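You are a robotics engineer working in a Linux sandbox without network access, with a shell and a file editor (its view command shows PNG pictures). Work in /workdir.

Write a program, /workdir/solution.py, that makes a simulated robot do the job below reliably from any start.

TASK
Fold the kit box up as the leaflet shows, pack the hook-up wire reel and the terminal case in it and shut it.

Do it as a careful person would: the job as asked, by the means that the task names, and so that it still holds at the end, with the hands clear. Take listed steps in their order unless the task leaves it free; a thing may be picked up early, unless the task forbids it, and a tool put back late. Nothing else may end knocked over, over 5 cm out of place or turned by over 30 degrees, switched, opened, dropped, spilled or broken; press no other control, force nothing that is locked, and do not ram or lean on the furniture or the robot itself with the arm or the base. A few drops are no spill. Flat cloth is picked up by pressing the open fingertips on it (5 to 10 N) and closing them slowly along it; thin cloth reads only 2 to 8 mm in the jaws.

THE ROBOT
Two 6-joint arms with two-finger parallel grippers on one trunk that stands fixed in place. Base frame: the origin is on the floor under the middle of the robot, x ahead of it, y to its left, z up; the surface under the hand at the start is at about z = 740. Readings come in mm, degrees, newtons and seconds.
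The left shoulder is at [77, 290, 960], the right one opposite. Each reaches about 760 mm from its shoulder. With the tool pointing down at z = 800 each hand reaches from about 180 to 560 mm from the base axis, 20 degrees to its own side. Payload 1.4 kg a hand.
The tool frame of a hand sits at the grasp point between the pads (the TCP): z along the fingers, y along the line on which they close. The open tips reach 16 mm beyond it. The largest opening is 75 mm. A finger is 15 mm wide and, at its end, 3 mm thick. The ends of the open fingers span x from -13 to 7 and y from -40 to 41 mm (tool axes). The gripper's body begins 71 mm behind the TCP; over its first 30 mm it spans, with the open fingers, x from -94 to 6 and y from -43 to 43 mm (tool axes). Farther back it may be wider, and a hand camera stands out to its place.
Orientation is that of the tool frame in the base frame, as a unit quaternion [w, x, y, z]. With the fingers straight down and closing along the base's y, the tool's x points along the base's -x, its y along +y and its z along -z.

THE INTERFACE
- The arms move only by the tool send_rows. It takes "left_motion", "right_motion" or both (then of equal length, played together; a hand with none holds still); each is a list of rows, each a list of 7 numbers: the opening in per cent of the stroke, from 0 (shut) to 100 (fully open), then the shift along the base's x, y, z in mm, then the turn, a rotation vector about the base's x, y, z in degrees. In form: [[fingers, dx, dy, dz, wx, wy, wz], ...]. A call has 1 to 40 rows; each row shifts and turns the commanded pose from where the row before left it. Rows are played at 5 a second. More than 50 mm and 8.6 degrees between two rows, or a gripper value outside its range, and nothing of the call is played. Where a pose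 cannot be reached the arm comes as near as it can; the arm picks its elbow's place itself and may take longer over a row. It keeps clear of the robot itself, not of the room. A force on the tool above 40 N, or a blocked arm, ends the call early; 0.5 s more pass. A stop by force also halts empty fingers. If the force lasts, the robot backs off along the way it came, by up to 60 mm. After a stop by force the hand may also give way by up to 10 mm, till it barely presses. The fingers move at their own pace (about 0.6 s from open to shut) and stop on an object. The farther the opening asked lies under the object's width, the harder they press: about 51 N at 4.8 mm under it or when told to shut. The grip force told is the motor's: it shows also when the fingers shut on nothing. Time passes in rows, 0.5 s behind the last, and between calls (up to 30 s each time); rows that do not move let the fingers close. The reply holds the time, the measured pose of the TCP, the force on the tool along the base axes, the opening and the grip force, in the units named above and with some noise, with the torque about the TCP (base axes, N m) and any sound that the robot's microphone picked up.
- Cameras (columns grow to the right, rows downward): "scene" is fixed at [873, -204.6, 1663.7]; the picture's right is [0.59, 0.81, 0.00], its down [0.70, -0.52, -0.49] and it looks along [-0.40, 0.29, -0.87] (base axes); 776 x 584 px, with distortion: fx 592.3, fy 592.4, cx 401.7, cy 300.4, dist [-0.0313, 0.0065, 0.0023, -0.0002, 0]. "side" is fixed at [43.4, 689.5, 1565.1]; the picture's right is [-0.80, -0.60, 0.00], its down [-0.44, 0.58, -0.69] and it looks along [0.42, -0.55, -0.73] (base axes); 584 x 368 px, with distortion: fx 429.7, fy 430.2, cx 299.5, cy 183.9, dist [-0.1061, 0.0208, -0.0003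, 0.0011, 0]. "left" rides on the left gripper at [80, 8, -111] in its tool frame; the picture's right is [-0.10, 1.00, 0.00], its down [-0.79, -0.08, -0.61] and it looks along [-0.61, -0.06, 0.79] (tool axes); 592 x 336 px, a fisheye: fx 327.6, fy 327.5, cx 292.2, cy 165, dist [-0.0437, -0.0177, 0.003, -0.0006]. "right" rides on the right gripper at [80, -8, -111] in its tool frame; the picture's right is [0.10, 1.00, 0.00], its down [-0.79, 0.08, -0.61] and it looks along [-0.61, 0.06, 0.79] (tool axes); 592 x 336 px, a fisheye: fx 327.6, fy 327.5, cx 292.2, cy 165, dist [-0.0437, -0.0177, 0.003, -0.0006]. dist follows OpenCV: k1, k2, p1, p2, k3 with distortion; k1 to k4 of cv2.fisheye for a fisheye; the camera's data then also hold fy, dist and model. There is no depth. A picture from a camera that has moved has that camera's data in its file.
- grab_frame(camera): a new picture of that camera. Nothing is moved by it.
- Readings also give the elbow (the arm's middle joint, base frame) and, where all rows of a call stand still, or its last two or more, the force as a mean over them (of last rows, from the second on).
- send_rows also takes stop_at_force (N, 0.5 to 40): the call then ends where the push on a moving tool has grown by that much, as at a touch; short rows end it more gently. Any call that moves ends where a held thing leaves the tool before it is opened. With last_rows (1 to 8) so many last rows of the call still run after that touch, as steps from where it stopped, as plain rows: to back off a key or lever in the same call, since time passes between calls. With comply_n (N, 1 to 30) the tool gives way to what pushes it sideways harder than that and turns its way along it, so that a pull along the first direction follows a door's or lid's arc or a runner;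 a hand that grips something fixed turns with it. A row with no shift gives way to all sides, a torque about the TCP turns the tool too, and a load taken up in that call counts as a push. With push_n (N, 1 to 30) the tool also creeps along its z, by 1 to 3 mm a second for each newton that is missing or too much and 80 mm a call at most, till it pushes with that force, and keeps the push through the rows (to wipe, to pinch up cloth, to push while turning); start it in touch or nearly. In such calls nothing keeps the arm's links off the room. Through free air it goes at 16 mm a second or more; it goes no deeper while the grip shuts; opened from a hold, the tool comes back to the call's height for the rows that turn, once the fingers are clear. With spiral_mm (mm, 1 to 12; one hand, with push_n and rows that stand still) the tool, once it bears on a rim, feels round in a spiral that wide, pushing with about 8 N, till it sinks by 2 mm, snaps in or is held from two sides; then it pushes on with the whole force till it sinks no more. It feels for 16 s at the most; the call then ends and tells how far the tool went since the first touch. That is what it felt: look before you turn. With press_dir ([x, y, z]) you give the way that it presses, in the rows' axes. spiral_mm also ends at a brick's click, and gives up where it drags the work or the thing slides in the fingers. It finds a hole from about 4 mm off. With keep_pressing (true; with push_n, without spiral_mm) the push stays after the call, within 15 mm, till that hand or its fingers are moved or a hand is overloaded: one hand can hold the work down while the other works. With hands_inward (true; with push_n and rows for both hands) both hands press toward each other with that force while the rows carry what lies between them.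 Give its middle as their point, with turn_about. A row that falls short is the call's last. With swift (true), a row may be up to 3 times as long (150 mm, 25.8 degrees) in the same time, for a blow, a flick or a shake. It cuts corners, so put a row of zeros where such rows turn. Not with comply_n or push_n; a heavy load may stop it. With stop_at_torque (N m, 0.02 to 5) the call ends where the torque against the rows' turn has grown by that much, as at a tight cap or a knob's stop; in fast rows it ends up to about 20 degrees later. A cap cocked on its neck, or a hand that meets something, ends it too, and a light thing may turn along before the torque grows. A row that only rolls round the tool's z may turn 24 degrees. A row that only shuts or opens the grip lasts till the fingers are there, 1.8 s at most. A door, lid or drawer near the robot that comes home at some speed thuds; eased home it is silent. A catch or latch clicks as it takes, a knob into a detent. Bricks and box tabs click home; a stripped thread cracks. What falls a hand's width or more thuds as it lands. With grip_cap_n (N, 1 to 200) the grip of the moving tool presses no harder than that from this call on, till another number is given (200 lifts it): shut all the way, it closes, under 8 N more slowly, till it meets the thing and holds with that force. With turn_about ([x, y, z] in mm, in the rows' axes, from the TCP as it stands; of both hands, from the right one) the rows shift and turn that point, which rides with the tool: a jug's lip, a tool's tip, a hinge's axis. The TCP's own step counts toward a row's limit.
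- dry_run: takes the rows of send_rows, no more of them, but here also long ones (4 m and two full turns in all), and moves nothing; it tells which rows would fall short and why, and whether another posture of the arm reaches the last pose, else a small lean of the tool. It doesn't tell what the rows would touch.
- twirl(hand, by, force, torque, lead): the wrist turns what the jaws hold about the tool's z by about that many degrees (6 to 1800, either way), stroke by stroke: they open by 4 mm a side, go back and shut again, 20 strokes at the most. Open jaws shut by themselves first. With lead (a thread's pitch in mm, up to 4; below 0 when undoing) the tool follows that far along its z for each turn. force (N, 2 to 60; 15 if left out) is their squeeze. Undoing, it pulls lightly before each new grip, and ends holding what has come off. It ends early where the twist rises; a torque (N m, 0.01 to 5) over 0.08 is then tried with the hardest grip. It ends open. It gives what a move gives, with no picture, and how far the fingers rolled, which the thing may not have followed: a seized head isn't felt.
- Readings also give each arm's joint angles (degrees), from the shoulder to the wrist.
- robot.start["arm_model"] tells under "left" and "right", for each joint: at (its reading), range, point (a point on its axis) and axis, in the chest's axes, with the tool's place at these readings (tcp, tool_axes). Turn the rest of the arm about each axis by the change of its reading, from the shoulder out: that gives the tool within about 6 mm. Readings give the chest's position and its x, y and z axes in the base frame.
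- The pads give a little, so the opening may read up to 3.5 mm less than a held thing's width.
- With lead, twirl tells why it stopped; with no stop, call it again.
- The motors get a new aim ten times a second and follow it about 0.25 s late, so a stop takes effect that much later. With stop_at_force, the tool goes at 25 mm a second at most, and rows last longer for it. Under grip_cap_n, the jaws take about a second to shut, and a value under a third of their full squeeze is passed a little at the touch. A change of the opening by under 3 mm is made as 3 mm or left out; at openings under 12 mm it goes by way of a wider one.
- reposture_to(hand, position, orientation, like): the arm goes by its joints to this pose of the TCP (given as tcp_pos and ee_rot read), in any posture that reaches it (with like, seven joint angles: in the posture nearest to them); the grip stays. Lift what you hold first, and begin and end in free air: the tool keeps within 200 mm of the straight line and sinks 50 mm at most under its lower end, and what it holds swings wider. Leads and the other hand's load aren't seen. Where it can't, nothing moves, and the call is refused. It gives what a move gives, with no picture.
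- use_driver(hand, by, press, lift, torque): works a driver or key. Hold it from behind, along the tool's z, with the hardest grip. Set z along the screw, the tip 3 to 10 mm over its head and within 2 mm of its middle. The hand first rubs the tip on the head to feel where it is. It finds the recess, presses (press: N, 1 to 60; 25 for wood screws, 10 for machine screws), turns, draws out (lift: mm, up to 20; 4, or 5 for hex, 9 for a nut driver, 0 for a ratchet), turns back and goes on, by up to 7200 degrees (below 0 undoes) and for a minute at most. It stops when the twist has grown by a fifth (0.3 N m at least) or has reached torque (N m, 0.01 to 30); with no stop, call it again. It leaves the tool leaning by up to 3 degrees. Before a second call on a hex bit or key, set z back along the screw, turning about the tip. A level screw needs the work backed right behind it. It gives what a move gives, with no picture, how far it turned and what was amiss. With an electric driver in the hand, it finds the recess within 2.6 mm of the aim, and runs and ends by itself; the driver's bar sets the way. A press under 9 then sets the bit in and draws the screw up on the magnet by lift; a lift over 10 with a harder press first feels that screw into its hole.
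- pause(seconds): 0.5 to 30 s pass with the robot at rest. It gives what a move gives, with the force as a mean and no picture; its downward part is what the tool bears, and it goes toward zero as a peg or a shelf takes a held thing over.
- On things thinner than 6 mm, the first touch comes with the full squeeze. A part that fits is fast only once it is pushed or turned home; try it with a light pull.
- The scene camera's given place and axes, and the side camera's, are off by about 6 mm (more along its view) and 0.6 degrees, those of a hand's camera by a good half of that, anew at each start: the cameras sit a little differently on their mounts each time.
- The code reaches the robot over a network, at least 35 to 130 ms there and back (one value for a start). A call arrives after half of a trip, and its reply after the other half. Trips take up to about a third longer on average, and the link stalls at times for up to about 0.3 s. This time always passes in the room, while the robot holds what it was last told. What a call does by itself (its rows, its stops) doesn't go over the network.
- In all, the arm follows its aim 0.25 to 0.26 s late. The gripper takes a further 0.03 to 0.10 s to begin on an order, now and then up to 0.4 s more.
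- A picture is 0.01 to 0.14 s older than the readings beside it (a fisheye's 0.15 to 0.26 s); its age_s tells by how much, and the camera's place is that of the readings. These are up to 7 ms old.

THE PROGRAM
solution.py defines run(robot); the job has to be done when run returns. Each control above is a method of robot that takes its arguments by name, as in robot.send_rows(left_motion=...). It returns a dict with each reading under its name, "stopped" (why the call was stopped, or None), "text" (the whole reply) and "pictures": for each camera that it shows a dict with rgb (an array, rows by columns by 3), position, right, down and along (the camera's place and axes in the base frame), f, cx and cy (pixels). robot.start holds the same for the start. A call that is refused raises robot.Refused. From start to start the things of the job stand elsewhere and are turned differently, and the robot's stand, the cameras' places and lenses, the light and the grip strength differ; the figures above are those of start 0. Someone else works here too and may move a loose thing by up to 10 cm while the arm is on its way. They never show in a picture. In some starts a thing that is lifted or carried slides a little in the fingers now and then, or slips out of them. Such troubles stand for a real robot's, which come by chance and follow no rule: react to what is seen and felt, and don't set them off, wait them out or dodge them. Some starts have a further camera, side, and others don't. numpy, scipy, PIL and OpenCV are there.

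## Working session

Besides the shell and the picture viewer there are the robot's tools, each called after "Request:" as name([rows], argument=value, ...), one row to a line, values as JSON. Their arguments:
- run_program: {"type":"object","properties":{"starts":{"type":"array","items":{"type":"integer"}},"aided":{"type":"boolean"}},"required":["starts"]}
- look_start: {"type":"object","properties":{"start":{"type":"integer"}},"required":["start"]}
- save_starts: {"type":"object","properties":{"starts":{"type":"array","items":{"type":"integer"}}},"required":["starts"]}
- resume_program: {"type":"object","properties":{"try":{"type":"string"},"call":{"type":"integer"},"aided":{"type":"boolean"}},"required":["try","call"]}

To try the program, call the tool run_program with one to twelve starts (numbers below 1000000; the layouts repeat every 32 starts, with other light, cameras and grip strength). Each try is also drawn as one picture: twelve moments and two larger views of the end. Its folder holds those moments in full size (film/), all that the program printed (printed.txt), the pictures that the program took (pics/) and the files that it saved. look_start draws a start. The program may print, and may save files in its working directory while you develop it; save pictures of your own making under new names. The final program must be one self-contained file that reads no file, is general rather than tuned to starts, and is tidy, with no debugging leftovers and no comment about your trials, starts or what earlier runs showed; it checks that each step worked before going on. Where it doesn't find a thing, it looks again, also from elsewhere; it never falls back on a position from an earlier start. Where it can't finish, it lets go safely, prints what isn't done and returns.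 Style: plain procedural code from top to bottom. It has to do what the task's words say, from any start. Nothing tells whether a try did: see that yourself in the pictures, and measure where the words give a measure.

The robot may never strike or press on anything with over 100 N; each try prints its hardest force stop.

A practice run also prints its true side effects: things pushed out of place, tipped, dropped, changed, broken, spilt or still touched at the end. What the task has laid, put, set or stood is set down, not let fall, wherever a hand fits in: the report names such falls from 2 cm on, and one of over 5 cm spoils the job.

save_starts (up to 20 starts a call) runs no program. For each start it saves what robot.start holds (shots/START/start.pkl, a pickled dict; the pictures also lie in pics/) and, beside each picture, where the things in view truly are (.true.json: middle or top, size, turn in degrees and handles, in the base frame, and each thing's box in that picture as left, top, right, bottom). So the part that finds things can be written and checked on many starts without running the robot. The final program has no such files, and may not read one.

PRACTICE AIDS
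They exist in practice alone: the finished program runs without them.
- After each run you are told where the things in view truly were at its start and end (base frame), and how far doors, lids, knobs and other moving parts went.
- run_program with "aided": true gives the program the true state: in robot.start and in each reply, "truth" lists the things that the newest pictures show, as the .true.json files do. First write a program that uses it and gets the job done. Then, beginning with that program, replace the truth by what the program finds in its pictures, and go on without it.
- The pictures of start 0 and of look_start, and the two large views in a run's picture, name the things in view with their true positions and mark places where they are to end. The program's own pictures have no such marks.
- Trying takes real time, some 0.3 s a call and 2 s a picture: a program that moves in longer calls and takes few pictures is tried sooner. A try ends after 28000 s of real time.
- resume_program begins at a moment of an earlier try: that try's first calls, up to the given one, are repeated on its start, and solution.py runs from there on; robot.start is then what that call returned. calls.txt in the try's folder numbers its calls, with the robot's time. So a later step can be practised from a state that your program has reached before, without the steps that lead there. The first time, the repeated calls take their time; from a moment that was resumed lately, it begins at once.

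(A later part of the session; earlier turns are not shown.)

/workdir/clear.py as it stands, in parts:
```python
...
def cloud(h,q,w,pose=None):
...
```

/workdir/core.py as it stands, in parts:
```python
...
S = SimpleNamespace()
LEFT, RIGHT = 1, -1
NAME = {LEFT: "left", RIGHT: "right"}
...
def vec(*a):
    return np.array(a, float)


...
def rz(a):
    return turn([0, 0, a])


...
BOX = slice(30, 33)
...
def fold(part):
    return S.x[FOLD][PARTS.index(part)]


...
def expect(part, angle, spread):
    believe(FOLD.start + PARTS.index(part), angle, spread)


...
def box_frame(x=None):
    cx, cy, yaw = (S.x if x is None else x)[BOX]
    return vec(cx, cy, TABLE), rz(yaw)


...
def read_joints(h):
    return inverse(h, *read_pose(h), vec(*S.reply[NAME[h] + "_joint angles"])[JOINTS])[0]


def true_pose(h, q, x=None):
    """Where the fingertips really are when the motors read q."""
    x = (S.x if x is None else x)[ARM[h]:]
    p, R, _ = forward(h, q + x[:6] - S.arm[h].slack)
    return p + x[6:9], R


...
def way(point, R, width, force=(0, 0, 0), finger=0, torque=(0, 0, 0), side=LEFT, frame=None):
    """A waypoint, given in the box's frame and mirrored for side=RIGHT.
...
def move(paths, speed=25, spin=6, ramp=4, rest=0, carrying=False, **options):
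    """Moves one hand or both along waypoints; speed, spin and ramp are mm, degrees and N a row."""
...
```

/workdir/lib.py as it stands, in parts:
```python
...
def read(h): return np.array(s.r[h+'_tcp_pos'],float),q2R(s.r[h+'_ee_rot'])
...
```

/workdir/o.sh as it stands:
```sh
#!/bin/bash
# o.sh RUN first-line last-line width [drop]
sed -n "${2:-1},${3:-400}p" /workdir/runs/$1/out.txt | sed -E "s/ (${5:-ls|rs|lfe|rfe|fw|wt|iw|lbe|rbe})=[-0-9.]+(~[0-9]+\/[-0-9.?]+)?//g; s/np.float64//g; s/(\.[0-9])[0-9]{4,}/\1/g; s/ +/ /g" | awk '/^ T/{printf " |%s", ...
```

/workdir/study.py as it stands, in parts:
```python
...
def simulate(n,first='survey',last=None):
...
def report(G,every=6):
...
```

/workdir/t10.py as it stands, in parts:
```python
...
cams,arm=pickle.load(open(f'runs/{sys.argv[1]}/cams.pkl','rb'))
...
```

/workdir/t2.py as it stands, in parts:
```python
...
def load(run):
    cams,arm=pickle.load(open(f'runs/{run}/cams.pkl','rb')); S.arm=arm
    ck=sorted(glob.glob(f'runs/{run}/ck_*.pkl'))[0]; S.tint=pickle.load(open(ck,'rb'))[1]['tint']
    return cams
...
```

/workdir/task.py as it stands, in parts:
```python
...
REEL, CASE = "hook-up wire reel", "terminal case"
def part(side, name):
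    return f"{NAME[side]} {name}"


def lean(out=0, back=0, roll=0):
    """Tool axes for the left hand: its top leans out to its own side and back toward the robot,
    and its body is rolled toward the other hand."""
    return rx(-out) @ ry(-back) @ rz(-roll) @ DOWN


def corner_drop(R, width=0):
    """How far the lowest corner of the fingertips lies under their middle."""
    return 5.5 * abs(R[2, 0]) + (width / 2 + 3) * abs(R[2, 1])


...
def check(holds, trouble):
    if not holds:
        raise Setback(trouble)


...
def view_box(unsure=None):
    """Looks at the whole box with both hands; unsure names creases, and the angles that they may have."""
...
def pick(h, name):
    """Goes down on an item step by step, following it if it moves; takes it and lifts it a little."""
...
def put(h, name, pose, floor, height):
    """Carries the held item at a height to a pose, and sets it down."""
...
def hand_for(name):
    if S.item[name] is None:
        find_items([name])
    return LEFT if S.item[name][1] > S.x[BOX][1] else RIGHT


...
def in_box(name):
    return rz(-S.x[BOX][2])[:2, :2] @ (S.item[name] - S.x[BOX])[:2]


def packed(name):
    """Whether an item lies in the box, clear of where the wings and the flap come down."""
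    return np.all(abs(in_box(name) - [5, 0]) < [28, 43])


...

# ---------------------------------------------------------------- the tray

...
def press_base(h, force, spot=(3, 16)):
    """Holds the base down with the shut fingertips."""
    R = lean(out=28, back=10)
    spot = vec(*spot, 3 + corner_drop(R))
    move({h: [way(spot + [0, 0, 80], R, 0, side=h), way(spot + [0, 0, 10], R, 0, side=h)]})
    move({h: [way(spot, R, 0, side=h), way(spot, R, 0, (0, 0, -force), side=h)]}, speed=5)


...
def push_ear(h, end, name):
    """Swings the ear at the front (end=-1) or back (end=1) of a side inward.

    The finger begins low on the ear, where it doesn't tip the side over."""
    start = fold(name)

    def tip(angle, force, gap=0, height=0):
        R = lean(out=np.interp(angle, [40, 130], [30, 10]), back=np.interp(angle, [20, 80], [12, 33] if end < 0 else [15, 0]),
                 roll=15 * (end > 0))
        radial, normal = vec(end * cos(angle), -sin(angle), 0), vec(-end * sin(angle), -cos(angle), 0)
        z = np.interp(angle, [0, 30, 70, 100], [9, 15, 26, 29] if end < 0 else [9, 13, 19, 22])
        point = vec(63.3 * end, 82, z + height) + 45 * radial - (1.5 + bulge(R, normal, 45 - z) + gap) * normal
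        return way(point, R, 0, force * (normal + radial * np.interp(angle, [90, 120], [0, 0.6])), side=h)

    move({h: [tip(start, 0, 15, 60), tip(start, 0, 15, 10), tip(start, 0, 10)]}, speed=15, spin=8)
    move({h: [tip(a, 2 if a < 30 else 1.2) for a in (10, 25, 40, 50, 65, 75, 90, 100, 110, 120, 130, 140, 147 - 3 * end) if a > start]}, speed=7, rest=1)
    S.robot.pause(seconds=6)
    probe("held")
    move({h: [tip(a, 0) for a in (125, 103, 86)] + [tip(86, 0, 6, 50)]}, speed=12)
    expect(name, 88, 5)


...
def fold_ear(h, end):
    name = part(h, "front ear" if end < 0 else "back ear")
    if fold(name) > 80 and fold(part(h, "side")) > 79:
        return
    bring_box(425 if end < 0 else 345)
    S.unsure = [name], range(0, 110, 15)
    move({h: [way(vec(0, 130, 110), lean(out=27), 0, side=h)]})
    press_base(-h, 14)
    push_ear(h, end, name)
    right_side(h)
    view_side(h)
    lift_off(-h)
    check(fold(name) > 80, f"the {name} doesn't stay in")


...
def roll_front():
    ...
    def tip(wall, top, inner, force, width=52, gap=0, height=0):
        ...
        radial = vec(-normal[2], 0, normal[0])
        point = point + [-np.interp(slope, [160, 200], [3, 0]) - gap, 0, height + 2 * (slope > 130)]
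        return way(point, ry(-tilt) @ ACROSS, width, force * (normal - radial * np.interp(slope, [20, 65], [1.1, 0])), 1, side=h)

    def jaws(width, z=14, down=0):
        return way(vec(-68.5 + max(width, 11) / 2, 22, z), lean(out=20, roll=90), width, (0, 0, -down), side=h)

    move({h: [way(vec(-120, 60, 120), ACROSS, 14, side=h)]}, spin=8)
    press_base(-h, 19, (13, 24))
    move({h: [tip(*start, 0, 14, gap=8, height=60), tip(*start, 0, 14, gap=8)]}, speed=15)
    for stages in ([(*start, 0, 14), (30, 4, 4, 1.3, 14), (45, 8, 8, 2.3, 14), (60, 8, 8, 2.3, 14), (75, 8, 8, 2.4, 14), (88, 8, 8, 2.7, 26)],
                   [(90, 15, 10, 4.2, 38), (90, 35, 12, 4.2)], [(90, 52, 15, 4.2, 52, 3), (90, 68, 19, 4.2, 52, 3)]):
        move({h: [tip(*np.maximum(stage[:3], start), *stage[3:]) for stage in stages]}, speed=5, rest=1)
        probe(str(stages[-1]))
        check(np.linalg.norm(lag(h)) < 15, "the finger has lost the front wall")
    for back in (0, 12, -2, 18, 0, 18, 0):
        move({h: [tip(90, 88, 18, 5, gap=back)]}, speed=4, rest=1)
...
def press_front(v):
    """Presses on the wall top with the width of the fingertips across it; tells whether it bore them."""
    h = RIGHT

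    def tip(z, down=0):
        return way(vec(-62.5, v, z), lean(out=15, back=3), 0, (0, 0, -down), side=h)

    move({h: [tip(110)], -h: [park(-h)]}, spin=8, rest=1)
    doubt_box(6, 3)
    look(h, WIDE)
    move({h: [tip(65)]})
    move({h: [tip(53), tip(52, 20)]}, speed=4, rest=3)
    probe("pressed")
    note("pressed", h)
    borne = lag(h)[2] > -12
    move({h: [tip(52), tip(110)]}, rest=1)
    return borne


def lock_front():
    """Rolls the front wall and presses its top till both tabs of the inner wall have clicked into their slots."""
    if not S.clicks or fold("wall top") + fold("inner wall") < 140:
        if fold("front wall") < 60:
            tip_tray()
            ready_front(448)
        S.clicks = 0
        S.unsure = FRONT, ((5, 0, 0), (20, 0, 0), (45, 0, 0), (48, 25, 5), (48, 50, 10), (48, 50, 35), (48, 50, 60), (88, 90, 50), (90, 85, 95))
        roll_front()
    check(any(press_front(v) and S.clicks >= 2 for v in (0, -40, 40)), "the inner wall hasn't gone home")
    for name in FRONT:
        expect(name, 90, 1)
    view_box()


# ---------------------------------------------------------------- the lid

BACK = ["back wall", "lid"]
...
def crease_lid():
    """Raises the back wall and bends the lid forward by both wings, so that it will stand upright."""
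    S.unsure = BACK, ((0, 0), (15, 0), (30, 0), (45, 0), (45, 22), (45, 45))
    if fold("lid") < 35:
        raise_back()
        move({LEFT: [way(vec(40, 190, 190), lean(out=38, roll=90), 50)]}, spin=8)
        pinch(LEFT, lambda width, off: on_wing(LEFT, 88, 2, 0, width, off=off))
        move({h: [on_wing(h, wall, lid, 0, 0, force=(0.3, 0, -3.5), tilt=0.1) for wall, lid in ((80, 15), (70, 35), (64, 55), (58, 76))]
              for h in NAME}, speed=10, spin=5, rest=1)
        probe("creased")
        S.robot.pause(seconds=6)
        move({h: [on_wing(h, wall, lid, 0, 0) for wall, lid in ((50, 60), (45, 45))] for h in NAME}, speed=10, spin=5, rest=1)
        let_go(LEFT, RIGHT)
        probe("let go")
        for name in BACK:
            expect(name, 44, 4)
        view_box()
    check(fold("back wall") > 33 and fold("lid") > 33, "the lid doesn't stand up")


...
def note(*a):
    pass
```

```bash
cd /workdir && ls runs/072_start41/pics | awk -F_ '$1>=225 && $1<=262' | tr '\n' ' '; ls runs/072_start41/pics | wc -l; cat clear.py | head -40
```

```text
232_scene.json 232_scene.png 238_right.json 238_right.png 247_scene.json 247_scene.png 253_left.json 253_left.png 257_right.json 257_right.png 262_scene.json 262_scene.png 198
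from core import *
from scipy.spatial import cKDTree
def grid(x,y,z,s=8):
    g=[np.linspace(a,b,max(2,int((b-a)/s)+1)) for a,b in (x,y,z)]; P=np.stack(np.meshgrid(*g),-1).reshape(-1,3)
    on=np.any([np.isclose(P[:,i],a)|np.isclose(P[:,i],b) for i,(a,b) in enumerate((x,y,z))],0); return P[on]
def finger(w):
    P=[]
    for d in np.arange(0,88,4.):
        lo=max(-94,-5.5-0.76*d-0.25*max(0,d-20)); th=3+0.28*d
        for x in np.linspace(lo,6,max(2,int((6-lo)/6))):
            t=3+(th-3)*min(1,(x-lo)/25)
            for sg in (1,-1): P+=[(x,sg*w/2,16-d),(x,sg*min(w/2+t,max(43,w/2+12)),16-d)]
    return np.array(P)
BODY=grid((-94,6),(-43,43),(-101,-71))
def cloud(h,q,w,pose=None):
    t,R,P,A=joint_frames(h,q)
    L=[(finger(w),0,0),(BODY,0,1),(np.array([(-44,0,z) for z in (-115,-130,-150)]),33,2),(np.array([(80,8*h,-111)])+np.outer([0,8],[.61,0,-.79]),20,3),(np.linspace((0,0,-140),(80,8*h,-125),10),6,4)]
    out=[np.c_[X@R.T+t,np.full(len(X),r),np.full(len(X),k)] for X,r,k in L]
    for a,b,r,k in ((P[5],P[4],36,5),(P[4],P[3],38,6),(P[3],P[2],36,7)):
        X=np.linspace(a,b,8 if k<7 else 20); out.append(np.c_[X,np.full(len(X),r),np.full(len(X),k)])
    for i,k in ((3,6),(4,5)):
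        X=P[i]+np.outer([-15,15],A[i]); out.append(np.c_[X,np.full(2,36),np.full(2,k)])
    return np.vstack(out)
PART=['finger','body','motor','cam','stick','w5','w4','fore']
def gap(A,B):
    best=(1e9,)
    for k in np.unique(B[:,4]):
        b=B[B[:,4]==k]; d,_=cKDTree(b[:,:3]).query(A[:,:3]); d=d-A[:,3]-b[0,3]; i=d.argmin()
        best=min(best,(round(d[i]),PART[int(A[i,4])],PART[int(k)]))
    return best
if __name__=='__main__':
    import pickle,re,collections
    G=collections.defaultdict(list)
    for run,n in (('014',37),('015',15)):
        out,S.arm=pickle.load(open(f'runs/{run}_start0/dry.pkl','rb'))
        for P,t in out:
            if 'other arm' not in t: continue
            k=int(re.search(r'row (\d+)',t).group(1)); C={}
            for h in NAME:
                (a,b,e),w=P[h]; C[h]=cloud(h,inverse(h,b[0]+(e[0]-b[0])*(k-2.4)/n,b[1],S.arm[h].q)[0],w)
```

```bash
cd /workdir && cat > t15.py <<'E'
from study import *
import re
src=open('task.py').read()
def press_base_factory(spot2,back,out,roll):
    def press_base(h, force, spot=(3, 16)):
        R = task.lean(out=28, back=10)
        if spot!=(3,16): spot=spot2; R=task.lean(out=out,back=back,roll=roll)
        spot = vec(*spot, 3 + task.corner_drop(R))
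        move({h: [way(spot + [0, 0, 80], R, 0, side=h), way(spot + [0, 0, 10], R, 0, side=h)]})
        move({h: [way(spot, R, 0, side=h), way(spot, R, 0, (0, 0, -force), side=h)]}, speed=5)
        c=clear.cloud(h,S.arm[h].q,0); o,B=box_frame(); P=(c[:,:3]-o)@B
        low=P[P[:,2]-c[:,3]<48]; G.umax=low[:,0].max(); G.vmin=low[:,1].min()
    return press_base
for opt in (((13,24),10,28,0),((5,24),10,28,0),((13,24),20,28,0),((13,24),18,30,0),((8,24),16,30,0),((10,28),18,30,0),((13,24),10,28,20),((13,24),10,28,-20)):
    task.press_base=press_base_factory(*opt)
    o=[]
    for n in (0,18):
        G=simulate(n,last='lock_front'); G.log=[l for l in G.log if l[0]=='lock_front']
        o.append((report(G,4)['lock_front'],sorted(G.bad)))
    print(opt,round(G.umax),round(G.vmin),o,flush=True)
E
timeout 570 python3 t15.py
```

```text
((13, 24), 10, 28, 0) 47 -74 [([40, 55, (24, 'l', 4), (-417, 'l')], []), ([41, 45, (22, 'l', 4), (-456, 'l')], [])]
((5, 24), 10, 28, 0) 39 -74 [([35, 55, (24, 'l', 4), (-417, 'l')], []), ([37, 45, (22, 'l', 4), (-456, 'l')], [])]
((13, 24), 20, 28, 0) 33 -75 [([30, 55, (24, 'l', 4), (-417, 'l')], []), ([32, 45, (22, 'l', 4), (-456, 'l')], [])]
((13, 24), 18, 30, 0) 38 -78 [([35, 55, (24, 'l', 4), (-417, 'l')], []), ([37, 45, (22, 'l', 4), (-456, 'l')], [])]
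((8, 24), 16, 30, 0) 35 -77 [([34, 55, (24, 'l', 4), (-417, 'l')], []), ([36, 45, (22, 'l', 4), (-456, 'l')], [])]
((10, 28), 18, 30, 0) 35 -82 [([37, 55, (24, 'l', 4), (-417, 'l')], []), ([39, 45, (22, 'l', 4), (-456, 'l')], [])]
((13, 24), 10, 28, 20) 41 -70 [([35, 55, (24, 'l', 4), (-421, 'r')], []), ([32, 45, (22, 'l', 4), (-456, 'l')], [])]
((13, 24), 10, 28, -20) 52 -87 [([36, 45, (20, 'l', 4), (-411, 'l')], []), ([40, 49, (23, 'l', 4), (-450, 'l')], [])]
```

```bash
cd /workdir && cat t10.py; python3 - <<'E'
import pickle,numpy as np
from core import *
import clear
np.set_printoptions(precision=1,suppress=True,linewidth=200)
for run in ('072_start41','072_start57','072_start52'):
    cams,S.arm=pickle.load(open(f'runs/{run}/cams.pkl','rb'))
    for c in cams:
        if c['tag'].startswith(('(88, 8','(90, 35','(90, 68','down')) and 'down ' not in c['tag']:
            S.x=c['x']; S.reply=c['reply']
            for h in NAME: S.arm[h].slack=c['slack'][h]
            p,R=true_pose(RIGHT,read_joints(RIGHT)); o,B=box_frame()
            print(run,c['n'],c['tag'],B.T@(p-o),'z',B.T@R[:,2],'x',B.T@R[:,0],S.reply['right_contact_force'],c['truth']['kit box']['centre'],S.x[BOX],c['ang'].get('right back ear'))
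E
```

```text
import pickle,sys,numpy as np
np.set_printoptions(precision=1,suppress=True,linewidth=200)
cams,arm=pickle.load(open(f'runs/{sys.argv[1]}/cams.pkl','rb'))
for c in cams:
    if int(sys.argv[2])<=c['n']<=int(sys.argv[3]):
        r=c['reply']; print(c['n'],c['tag'],*[(r[h+'_tcp_pos'],r[h+'_contact_force']) for h in('left','right')])
072_start41 237 (88, 8, 8, 2.7, 26) [ 14.  -25.    2.2] z [ 0.2  0.5 -0.9] x [-1.   0.1 -0.1] [0.6, -0.9, 22.8] [445.0, -10.0, 741.0] [451.2  -6.7  -0.6] 80.1
072_start41 239 (90, 35, 12, 4.2) [ 14.1 -25.    2.1] z [ 0.2  0.5 -0.9] x [-1.   0.1 -0.1] [0.1, -0.2, 22.4] [445.0, -10.0, 741.0] [451.2  -6.7  -0.6] 79.9
072_start41 241 (90, 68, 19, 4.2, 52, 3) [ 14.1 -25.    2.1] z [ 0.2  0.5 -0.9] x [-1.   0.1 -0.1] [0.2, -0.6, 22.2] [446.0, -10.0, 741.0] [451.2  -6.7  -0.6] 79.7
072_start41 247 down [ 14.  -25.    2.2] z [ 0.2  0.5 -0.9] x [-1.   0.1 -0.1] [1.3, 0.1, 22.8] [445.0, -10.0, 741.0] [451.2  -6.7  -0.6] 79.7
072_start57 237 (88, 8, 8, 2.7, 26) [ 11.9 -25.2  -0.1] z [ 0.2  0.5 -0.9] x [-1.   0.1 -0.1] [1.7, -0.4, 21.5] [454.0, -10.0, 741.0] [454.4 -14.4  -1. ] 81.3
072_start57 239 (90, 35, 12, 4.2) [ 11.9 -25.2  -0.2] z [ 0.2  0.5 -0.9] x [-1.   0.1 -0.1] [0.5, 0.1, 21.0] [454.0, -10.0, 741.0] [454.4 -14.4  -1. ] 80.9
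072_start57 241 (90, 68, 19, 4.2, 52, 3) [ 11.9 -25.2  -0.2] z [ 0.2  0.5 -0.9] x [-1.   0.1 -0.1] [-0.2, -0.4, 21.7] [454.0, -10.0, 741.0] [454.4 -14.4  -1. ] 80.7
072_start57 255 down [ 11.6 -24.8  -0.1] z [ 0.2  0.5 -0.9] x [-1.   0.1 -0.1] [0.8, 0.2, 21.9] [454.0, -10.0, 741.0] [454.4 -14.4  -1. ] 80.7
072_start52 232 (88, 8, 8, 2.7, 26) [ 11.  -24.5   2. ] z [ 0.2  0.5 -0.9] x [-1.   0.1 -0.1] [1.4, 1.6, 20.4] [458.0, -43.0, 741.0] [452.1 -40.4  -0.9] 87.0
072_start52 234 (90, 35, 12, 4.2) [ 11.  -24.4   1.9] z [ 0.2  0.5 -0.9] x [-1.   0.1 -0.1] [0.5, 0.9, 20.6] [458.0, -43.0, 741.0] [452.1 -40.4  -0.9] 87.0
072_start52 236 (90, 68, 19, 4.2, 52, 3) [ 11.  -24.4   1.9] z [ 0.2  0.5 -0.9] x [-1.   0.1 -0.1] [0.9, 1.4, 21.1] [458.0, -43.0, 741.0] [452.1 -40.4  -0.9] 87.0
072_start52 250 down [ 10.5 -24.2   1.9] z [ 0.2  0.5 -0.9] x [-1.   0.1 -0.1] [1.9, -0.1, 21.4] [458.0, -43.0, 741.0] [452.1 -40.4  -0.9] 87.0
```

View /workdir/runs/072_start41/pics/247_scene.png

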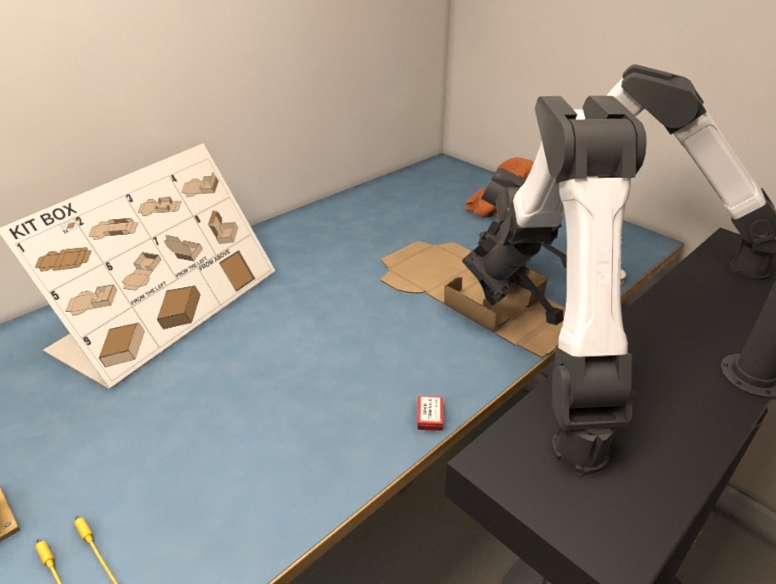

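```bash
cd /workdir; for s in 51 53 58 54; do grep -E "packed|items" runs/072_start$s/out.txt | tail -4 | cut -c1-200; done
```

```text
      items [([397.0, -48.0, 752.0], 56.0, 0), ([302.0, 234.0, 749.0], 21.0, 0)]
      items [([397.0, -48.0, 752.0], 56.0, 0), ([302.0, 234.0, 749.0], 21.0, 0)]
      items [([397.0, -48.0, 752.0], 56.0, 0), ([404.0, 2.0, 761.0], -1.0, 20)]
[406]   packed [ 0.1 27. ]
      items [([401.0, -51.0, 752.0], 47.0, 0), ([293.0, 230.0, 749.0], 22.0, 0)]
      items [([401.0, -51.0, 752.0], 47.0, 0), ([293.0, 230.0, 749.0], 22.0, 0)]
      items [([401.0, -51.0, 752.0], 47.0, 0), ([403.0, 1.0, 761.0], 0.0, 20)]
[388]   packed [-0.8 22.1]
      items [([398.0, -39.0, 752.0], 7.0, 0), ([295.0, 339.0, 749.0], 49.0, 0)]
      items [([398.0, -39.0, 752.0], 7.0, 0), ([295.0, 339.0, 749.0], 49.0, 0)]
      items [([398.0, -39.0, 752.0], 7.0, 0), ([401.0, 13.0, 761.0], 0.0, 20)]
[409]   packed [ 2.3 23. ]
      items [([403.0, -43.0, 752.0], 12.0, 0), ([343.0, 294.0, 749.0], -1.0, 0)]
      items [([403.0, -43.0, 752.0], 12.0, 0), ([343.0, 294.0, 749.0], -1.0, 0)]
      items [([403.0, -43.0, 752.0], 12.0, 0), ([403.0, 15.0, 752.0], 0.0, 0)]
[393]   packed [-1.3 26.5]
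```

View /workdir/runs/072_start58/film.png

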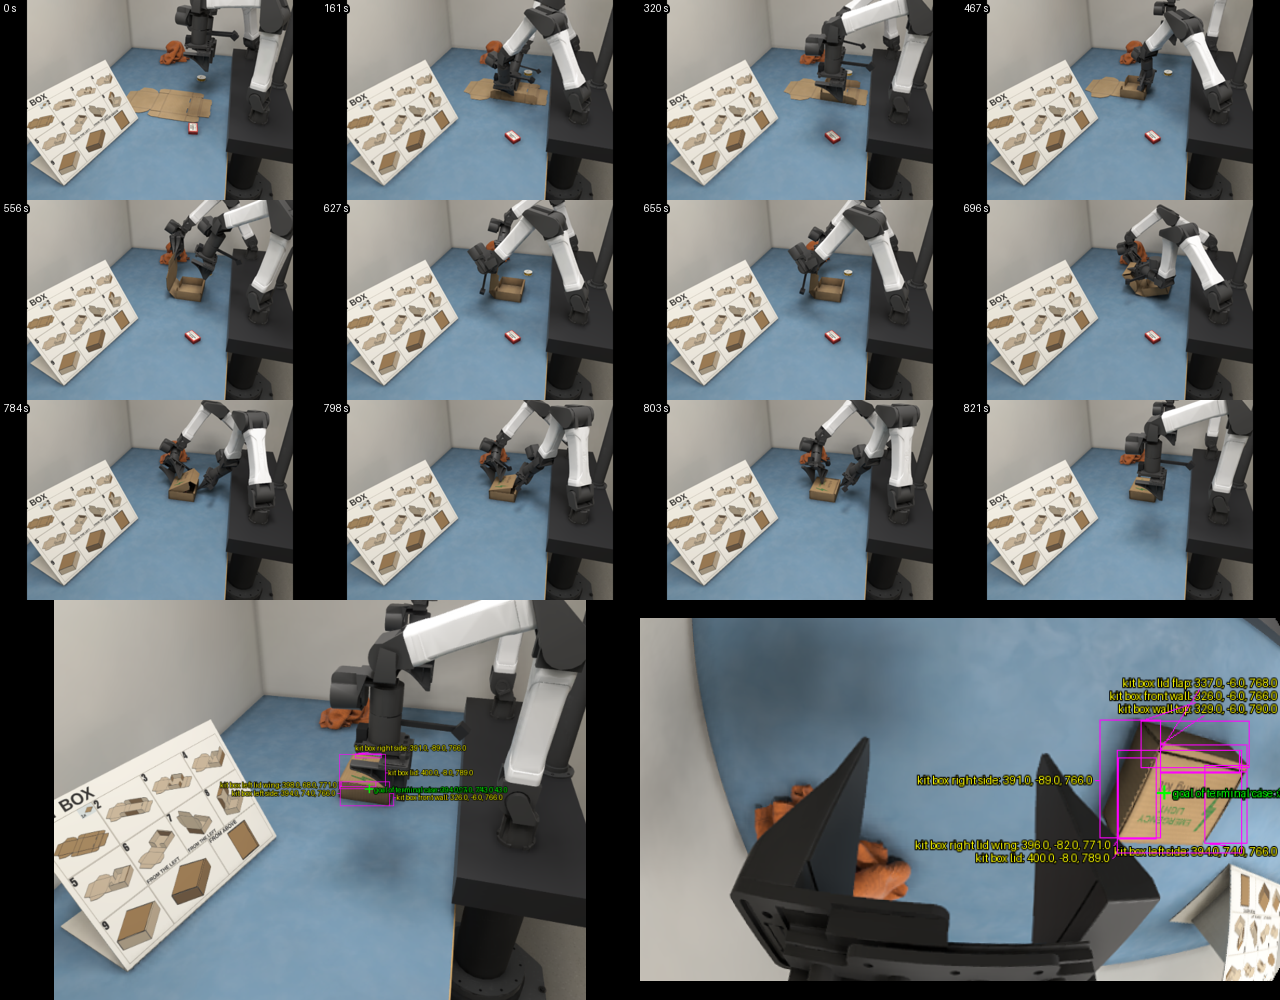

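```bash
cd /workdir && python3 - <<'E'
import pickle,glob,numpy as np
import task
from core import *
np.set_printoptions(precision=1,suppress=True,linewidth=200)
for f in sorted(glob.glob('runs/0[67]*_start*/ck_packcase.pkl')):
    n,st,T,tn=pickle.load(open(f,'rb')); vars(S).update(st)
    b=T['kit box']; o=np.array(b['centre'][:2]); B=rz(b['yaw']+90)[:2,:2]
    print(f[5:16],*[(k[:4],B.T@(np.array(T[k]['centre'][:2])-o),task.in_box(k),T[k]['tilt']) for k in (task.REEL,task.CASE)], T[task.CASE].get('size'),T[task.REEL].get('size'))
E
```

```text
063_start5/ ('hook', array([ -2., -30.]), array([ -1.8, -26.1]), 0) ('term', array([-2., 32.]), array([-1.3, 27.4]), 0) [58.0, 40.0, 18.0] [52.0, 52.0, 18.0]
064_start5/ ('hook', array([ -2., -30.]), array([ -1.4, -25.7]), 0) ('term', array([-4., 31.]), array([-3.1, 28.3]), 0) [58.0, 40.0, 18.0] [52.0, 52.0, 18.0]
065_start33 ('hook', array([ -2.5, -28. ]), array([ -1.4, -27. ]), 0) ('term', array([-2.5, 31. ]), array([-0.3, 26.1]), 0) [58.0, 40.0, 18.0] [52.0, 52.0, 18.0]
065_start34 ('hook', array([ -1.5, -28. ]), array([ -1. , -24.8]), 0) ('term', array([-2.5, 29. ]), array([-1.2, 27. ]), 0) [58.0, 40.0, 18.0] [52.0, 52.0, 18.0]
065_start35 ('hook', array([  0., -27.]), array([  0.4, -24.3]), 0) ('term', array([ 0., 29.]), array([-0.4, 25.7]), 0) [58.0, 40.0, 18.0] [52.0, 52.0, 18.0]
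065_start38 ('hook', array([ -2., -30.]), array([ -1. , -25.7]), 0) ('term', array([ 0., 30.]), array([ 0.9, 27. ]), 0) [58.0, 40.0, 18.0] [52.0, 52.0, 18.0]
065_start39 ('hook', array([ -1.1, -32. ]), array([ -2.2, -26.1]), 0) ('term', array([-0.1, 26. ]), array([-1.8, 24.3]), 0) [58.0, 40.0, 18.0] [52.0, 52.0, 18.0]
066_start36 ('hook', array([ -1., -29.]), array([ -0.4, -26.1]), 0) ('term', array([-4., 29.]), array([-1.8, 25.2]), 0) [58.0, 40.0, 18.0] [52.0, 52.0, 18.0]
066_start40 ('hook', array([ -1., -31.]), array([  0.8, -25.2]), 0) ('term', array([-2., 30.]), array([-0.8, 27.9]), 0) [58.0, 40.0, 18.0] [52.0, 52.0, 18.0]
066_start42 ('hook', array([ -0.5, -28. ]), array([ -1.8, -24.3]), 0) ('term', array([-3.6, 31.9]), array([-3.6, 29.7]), 0) [58.0, 40.0, 18.0] [52.0, 52.0, 18.0]
066_start43 ('hook', array([ -3., -31.]), array([ -0.9, -29.2]), 0) ('term', array([-2., 29.]), array([-0.9, 25.7]), 0) [58.0, 40.0, 18.0] [52.0, 52.0, 18.0]
066_start44 ('hook', array([ -2.5, -28. ]), array([ -2.3, -26.6]), 0) ('term', array([-1.5, 31. ]), array([-0.8, 27. ]), 0) [58.0, 40.0, 18.0] [52.0, 52.0, 18.0]
066_start46 ('hook', array([ -5., -26.]), array([ -4.1, -23.5]), 0) ('term', array([ 1., 31.]), array([ 1.4, 26.6]), 0) [58.0, 40.0, 18.0] [52.0, 52.0, 18.0]
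066_start47 ('hook', array([  0.5, -30. ]), array([  0.4, -25.7]), 0) ('term', array([-1.5, 28. ]), array([-1.3, 25.7]), 0) [58.0, 40.0, 18.0] [52.0, 52.0, 18.0]
066_start48 ('hook', array([  1.5, -31. ]), array([  1.3, -27. ]), 0) ('term', array([-1.5, 30. ]), array([-1.8, 27.9]), 0) [58.0, 40.0, 18.0] [52.0, 52.0, 18.0]
066_start49 ('hook', array([ -1.5, -29. ]), array([ -0.1, -27. ]), 0) ('term', array([-2.5, 27. ]), array([-0.3, 23. ]), 0) [58.0, 40.0, 18.0] [52.0, 52.0, 18.0]
066_start50 ('hook', array([ -2.5, -29.2]), array([ -1. , -28.4]), 0) ('term', array([-1.6, 31. ]), array([-1.2, 27.8]), 0) [58.0, 40.0, 18.0] [52.0, 52.0, 18.0]
072_start51 ('hook', array([ -5.6, -23.1]), array([ -4.2, -19.5]), 0) ('term', array([ 0.5, 27. ]), array([ 0.1, 27. ]), 20) [58.0, 40.0, 18.0] [52.0, 52.0, 18.0]
072_start52 ('hook', array([  0., -30.]), array([  1.7, -27. ]), 0) ('term', array([-1., 28.]), array([-0.4, 26.5]), 0) [58.0, 40.0, 18.0] [52.0, 52.0, 18.0]
072_start53 ('hook', array([ -3., -29.]), array([ -1.8, -26.1]), 0) ('term', array([-1., 23.]), array([-0.8, 22.1]), 20) [58.0, 40.0, 18.0] [52.0, 52.0, 18.0]
072_start54 ('hook', array([ -2., -28.]), array([ -0.5, -25.2]), 0) ('term', array([-2., 30.]), array([-1.3, 26.5]), 0) [58.0, 40.0, 18.0] [52.0, 52.0, 18.0]
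072_start55 ('hook', array([ -0.5, -30. ]), array([  0.4, -26.1]), 0) ('term', array([ 1.5, 29. ]), array([ 1.4, 26.6]), 0) [58.0, 40.0, 18.0] [52.0, 52.0, 18.0]
072_start56 ('hook', array([ -0.5, -29. ]), array([ -0.1, -25.7]), 0) ('term', array([-0.5, 28. ]), array([-1.6, 23.8]), 0) [58.0, 40.0, 18.0] [52.0, 52.0, 18.0]
072_start58 ('hook', array([ -0.5, -29. ]), array([  0.3, -24.3]), 0) ('term', array([ 3.4, 22.9]), array([ 2.3, 23. ]), 20) [58.0, 40.0, 18.0] [52.0, 52.0, 18.0]
072_start59 ('hook', array([ -2.5, -30. ]), array([  1.3, -27. ]), 0) ('term', array([-4.5, 26.9]), array([-1.2, 24.8]), 0) [58.0, 40.0, 18.0] [52.0, 52.0, 18.0]
072_start60 ('hook', array([ -0.5, -29. ]), array([  1.3, -24.3]), 0) ('term', array([-0.5, 30. ]), array([-0.8, 26.1]), 0) [58.0, 40.0, 18.0] [52.0, 52.0, 18.0]
072_start61 ('hook', array([ -1.5, -27. ]), array([  0.3, -26.1]), 0) ('term', array([-1.6, 34. ]), array([ 0.5, 27.9]), 0) [58.0, 40.0, 18.0] [52.0, 52.0, 18.0]
```

```bash
cd /workdir && s=072_start59; a=$(grep -n "checkpoint fold_earLf" runs/$s/out.txt | cut -d: -f1); b=$(grep -n "checkpoint lock_front" runs/$s/out.txt | cut -d: -f1); ./o.sh $s $a $b 235 'lbe|rbe|bw'; s=072_start60;  a=$(grep -n "checkpoint clear_itemreel" runs/$s/out.txt | cut -d: -f1); ./o.sh $s $a $((a+22)) 170
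```

```text
== checkpoint fold_earLf call 220 t=401.2 cpu=21
[223] look r 96/216 off0.00 box [425.2 -14.8 0.2] err [-8.8 0.2 0.2] ls=86~0/83.7 rs=86~0/84.0
[226] tipped r: tip[-55.6 -82.2 29.4] lag[2.4 0.4 1.7] F[ 1.1 0.6 10.4] w2.1 | T fw=45.0 lfe=88.0 ls=83.6 rfe=87.2 rs=84.7 box=(415.0, -16.0, 788.0, -1.0, 45)
[231] look r 190/296 off0.00 box [454.1 -14.4 -1.2] err [-4.9 1.6 -0.2] ls=86~0/83.6 rs=86~0/84.1 lfe=89~0/88.0 fw=19~2/19.7
== checkpoint tip_tray call 231 t=421.6 cpu=22
[236] (88, 8, 8, 2.7, 26) l: tip[-62.2 23.1 86.5] lag[14.8 1.1 5.2] F[-0.7 1.5 -0.6] w26.0 | T fw=14.3 iw=11.1 rs=84.0 wt=7.1 box=(459.0, -16.0, 741.0, -1.0, 0)
[237] SETBACK the finger has lost the front wall ['lock_front:618', 'roll_front:560', 'check:37'] | T 
[245] look l 225/276 off0.00 box [451.3 -16.3 -0.3] err [-7.7 -0.3 0.7] ls=83~2/83.6 rs=84~1/84.0 lfe=91~1/88.0 rfe=91~1/87.2 fw=16~5/14.3 wt=0~5/7.1 iw=0~5/11.1
[246] look r 225/280 off0.00 box [451.2 -17. -0.6] err [-7.8 -1. 0.4] rs=84~1/84.0 lfe=91~1/88.0 rfe=90~1/87.2 fw=16~4/14.3 wt=0~5/7.1 iw=0~5/11.1
[251] (88, 8, 8, 2.7, 26) l: tip[-70.9 22. 82. ] lag[ 6.1 -0. 0.8] F[-1.8 1. -0.4] w26.0 | T fw=85.5 iw=19.7 lfe=88.8 rfe=88.9 wt=16.6
[253] (90, 35, 12, 4.2) l: tip[-61. 22.1 72.8] lag[8.3 0.1 2.7] F[-2.6 -0.1 1.3] w51.7 | T fw=90.7 iw=29.6 lfe=92.0 rfe=91.9 wt=25.0
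[255] (90, 68, 19, 4.2, 52, 3) l: tip[-52.4 20.3 51.1] lag[ 7.6 -1.7 1.4] F[-0.7 -0.3 4.6] w51.9 | T fw=88.8 iw=34.7 lfe=94.2 rfe=93.8 wt=57.1
[257] back 0 l: tip[-56.4 22.6 35.4] lag[-0.3 0.6 -3.9] F[ 0.3 -1.5 2.9] w52.0 | T fw=86.1 iw=47.2 lfe=89.2 ls=87.1 rfe=89.2 rs=87.1 wt=73.5
[259] down l: tip[-65.5 22. 23.8] lag[-5.1 -0. -2.7] F[1. 0. 2.5] w39.8 | T fw=88.1 iw=72.8 ls=88.4 rs=88.4 wt=81.3
[263] deep l: tip[-56.2 25.1 8. ] lag[-5.7 3.1 -6. ] F[-0.3 0.4 1.5] w35.1 | T iw=75.2 ls=87.7 rs=87.7 wt=73.8 box=(456.0, -15.0, 741.0, 0.0, 0)
[266] squeezed l: tip[-63.9 24.3 10.3] lag[-0.9 2.3 -3.7] F[ 0.9 -1. -1.4] w8.9 | T fw=89.9 iw=107.6 ls=88.4 rs=88.4 wt=72.6 box=(460.0, -16.0, 743.0, -1.0, 1)
[268] down 17 | T box=(458.0, -14.0, 741.0, 0.0, 0)
[270] down 21 | T wt=73.3
[272] down 25 | T iw=105.9 wt=74.4
[274] down 28 | T iw=104.4 wt=75.9
[280] look r 143/271 off0.00 box [452.8 -12.2 -0.5] err [-8.2 0.8 0.5] ls=89~1/88.6 rs=88~0/88.6 lfe=90~1/89.6 rfe=89~1/89.6 fw=89~1/89.6 wt=80~3/75.5 iw=100~3/103.4
[282] !! ['heard: click, click']
[282] pressed | T iw=94.6 wt=84.5 box=(461.0, -13.0, 742.0, -1.0, 0)
[283] pressed r: tip[-61.7 -0.8 49.1] lag[ 0.8 -0.8 -2.9] F[-0.2 -0.2 22.7] w0.0
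[286] look l 220/291 off0.00 box [452.7 -15.4 -0.1] err [-8.3 -2.4 0.9] lfe=90~1/89.6 rfe=88~1/89.6 fw=90~1/89.4 wt=90~1/84.8 iw=90~1/94.3
[287] look r 224/278 off0.00 box [452. -15.2 -0.5] err [-9. -2.2 0.5] lfe=89~1/89.6 rfe=88~1/89.6 fw=91~1/89.4 wt=90~1/84.8 iw=90~1/94.3
== checkpoint lock_front call 287 t=516.9 cpu=26


== checkpoint clear_itemreel call 47 t=67.0 cpu=14
 items [([299.0, -307.0, 749.0], -2.0, 0), ([391.0, 222.0, 749.0], -29.0, 0)]
[49] terminal case [392.2 228. 150. ] [65, 30, 0]
 items [([299.0, -307.0, 749.0], -2.0, 0), ([365.0, 139.0, 749.0], -29.0, 0)]
[51] SETBACK the terminal case isn't where it was ['clear_item:232', 'pick:190', 'check:37'] | T box=(363.0, -56.0, 741.0, -10.0, 0)
[59] look l 250/266 off0.00 box [366.4 -55.4 -9.7] err [3.4 0.6 0.3] 
[60] look r 257/267 off0.00 box [366.1 -56.6 -9.9] err [ 3.1 -0.6 0.1] 
 items [([299.0, -307.0, 749.0], -2.0, 0), ([365.0, 139.0, 749.0], -29.0, 0)]
 items [([299.0, -307.0, 749.0], -2.0, 0), ([365.0, 139.0, 749.0], -29.0, 0)]
 items [([299.0, -307.0, 749.0], -2.0, 0), ([365.0, 139.0, 749.0], -29.0, 0)]
 items [([299.0, -307.0, 749.0], -2.0, 0), ([365.0, 139.0, 749.0], -29.0, 0)]
 items [([299.0, -307.0, 749.0], -2.0, 0), ([365.0, 139.0, 749.0], -29.0, 0)]
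[68] terminal case [367.8 141.3 -28.7] [65, 30, 0]
 items [([299.0, -307.0, 749.0], -2.0, 0), ([365.0, 139.0, 749.0], -29.0, 0)]
[70] terminal case [368.7 141.3 -30. ] [30, 0]
 items [([299.0, -307.0, 749.0], -2.0, 0), ([365.0, 139.0, 749.0], -29.0, 0)]
[72] terminal case [367.8 141.3 -28.7] [0]
 items [([299.0, -307.0, 749.0], -2.0, 0), ([305.0, 230.0, 749.0], 21.0, 0)]
== checkpoint clear_itemcase call 82 t=121.8 cpu=24
[86] look l 185/254 off0.00 box [354.7 -35.7 -5.5] err [ 0.7 0.3 -0.5] 
[87] look r 208/255 off0.00 box [355.1 -36. -5.4] err [ 1.1 0. -0.4] 
[91] look l 208/251 off0.00 box [346.5 -17.8 -0.4] err [ 1.5 0.2 -0.4] 
```

```bash
cd /workdir && python3 - <<'E'
def sub(s,a,b,n=1):
    assert s.count(a)==n,(a,s.count(a)); return s.replace(a,b)
s=open('task.py').read()
s=sub(s,"    R = lean(out=28, back=10)\n    spot = vec(*spot","    R = lean(out=28, back=13)\n    spot = vec(*spot")
s=sub(s,"press_base(-h, 19, (13, 24))","press_base(-h, 19, (7, 26))")
s=sub(s,"130, 140, 147 - 3 * end)","130, 140, 149 - end)")
s=sub(s,'''    if fold(name) > 80 and fold(part(h, "side")) > 79:
        return
''','''    if fold(name) > 81 + end and fold(part(h, "side")) > 79:
        return
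''')
s=sub(s,'''check(fold(name) > 80, f"the {name} doesn't stay in")''','''check(fold(name) > 81 + end, f"the {name} doesn't stay in")''')
s=sub(s,'''        expect(name, 90, 1)
    view_box()
''','''        expect(name, 90, 1)
    for h in NAME:
        expect(part(h, "back ear"), fold(part(h, "back ear")), 3)
    view_box()
''')
s=sub(s,'''    S.unsure = BACK, ((0, 0), (15, 0), (30, 0), (45, 0), (45, 22), (45, 45))
    if fold("lid") < 35:
''','''    if fold("back wall") < 12:
        for h in NAME:
            fold_ear(h, 1)
    S.unsure = BACK, ((0, 0), (15, 0), (30, 0), (45, 0), (45, 22), (45, 45))
    if fold("lid") < 35:
''')
s=sub(s,"tip(52, 20)]","tip(52, 23)]")
a=s.index("def packed("); b=s.index("# ---------------------------------------------------------------- the tray")
s=s[:a]+'''def inside(name):
    """Whether an item lies in the box, clear of where the wings and the flap come down."""
    return np.all(abs(in_box(name) - [5, 0]) < [28, 41])


def pack(name, other):
    def packed():
        return inside(name) and np.linalg.norm(in_box(name) - in_box(other)) > 50

    h = hand_for(name)
    if not packed():
        half = -np.sign(in_box(other)[1]) if inside(other) else h
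        pick(h, name)
        origin, B = box_frame()
        put(h, name, vec(*(origin + B @ vec(2, half * (38 if name == REEL else 36), 0))[:2], S.x[BOX][2]), 3, 64)
        note(f"packed {in_box(name)}")
    check(packed(), f"the {name} doesn't lie in its place")


'''+s[b:]
open('task.py','w').write(s)
E
timeout 570 python3 study.py "[0,9,18,21]" 2>&1 | tail
```

```text
0 -15.0 -15.0 [] fold_wingL:lim(10, 'r', 5) shut_lid:gap20
9 -15.0 -15.0 [] fold_wingL:lim(10, 'r', 5) fold_flap:lim(11, 'l', 4) shut_lid:gap21
18 -70.0 -70.0 [] survey:ext(-496, 'l') fold_earLb:stand1 lock_front:gap33 crease_lid:stand14 fold_wingL:lim(10, 'r', 5) fold_flap:stand4 packreel:stand4 packcase:stand4 shut_lid:gap20,stand4
21 -15.0 -70.0 [] fold_earRf:stand15 fold_earLf:stand15 tip_tray:stand15 lock_front:gap37 fold_wingL:lim(10, 'r', 5) shut_lid:gap22
```

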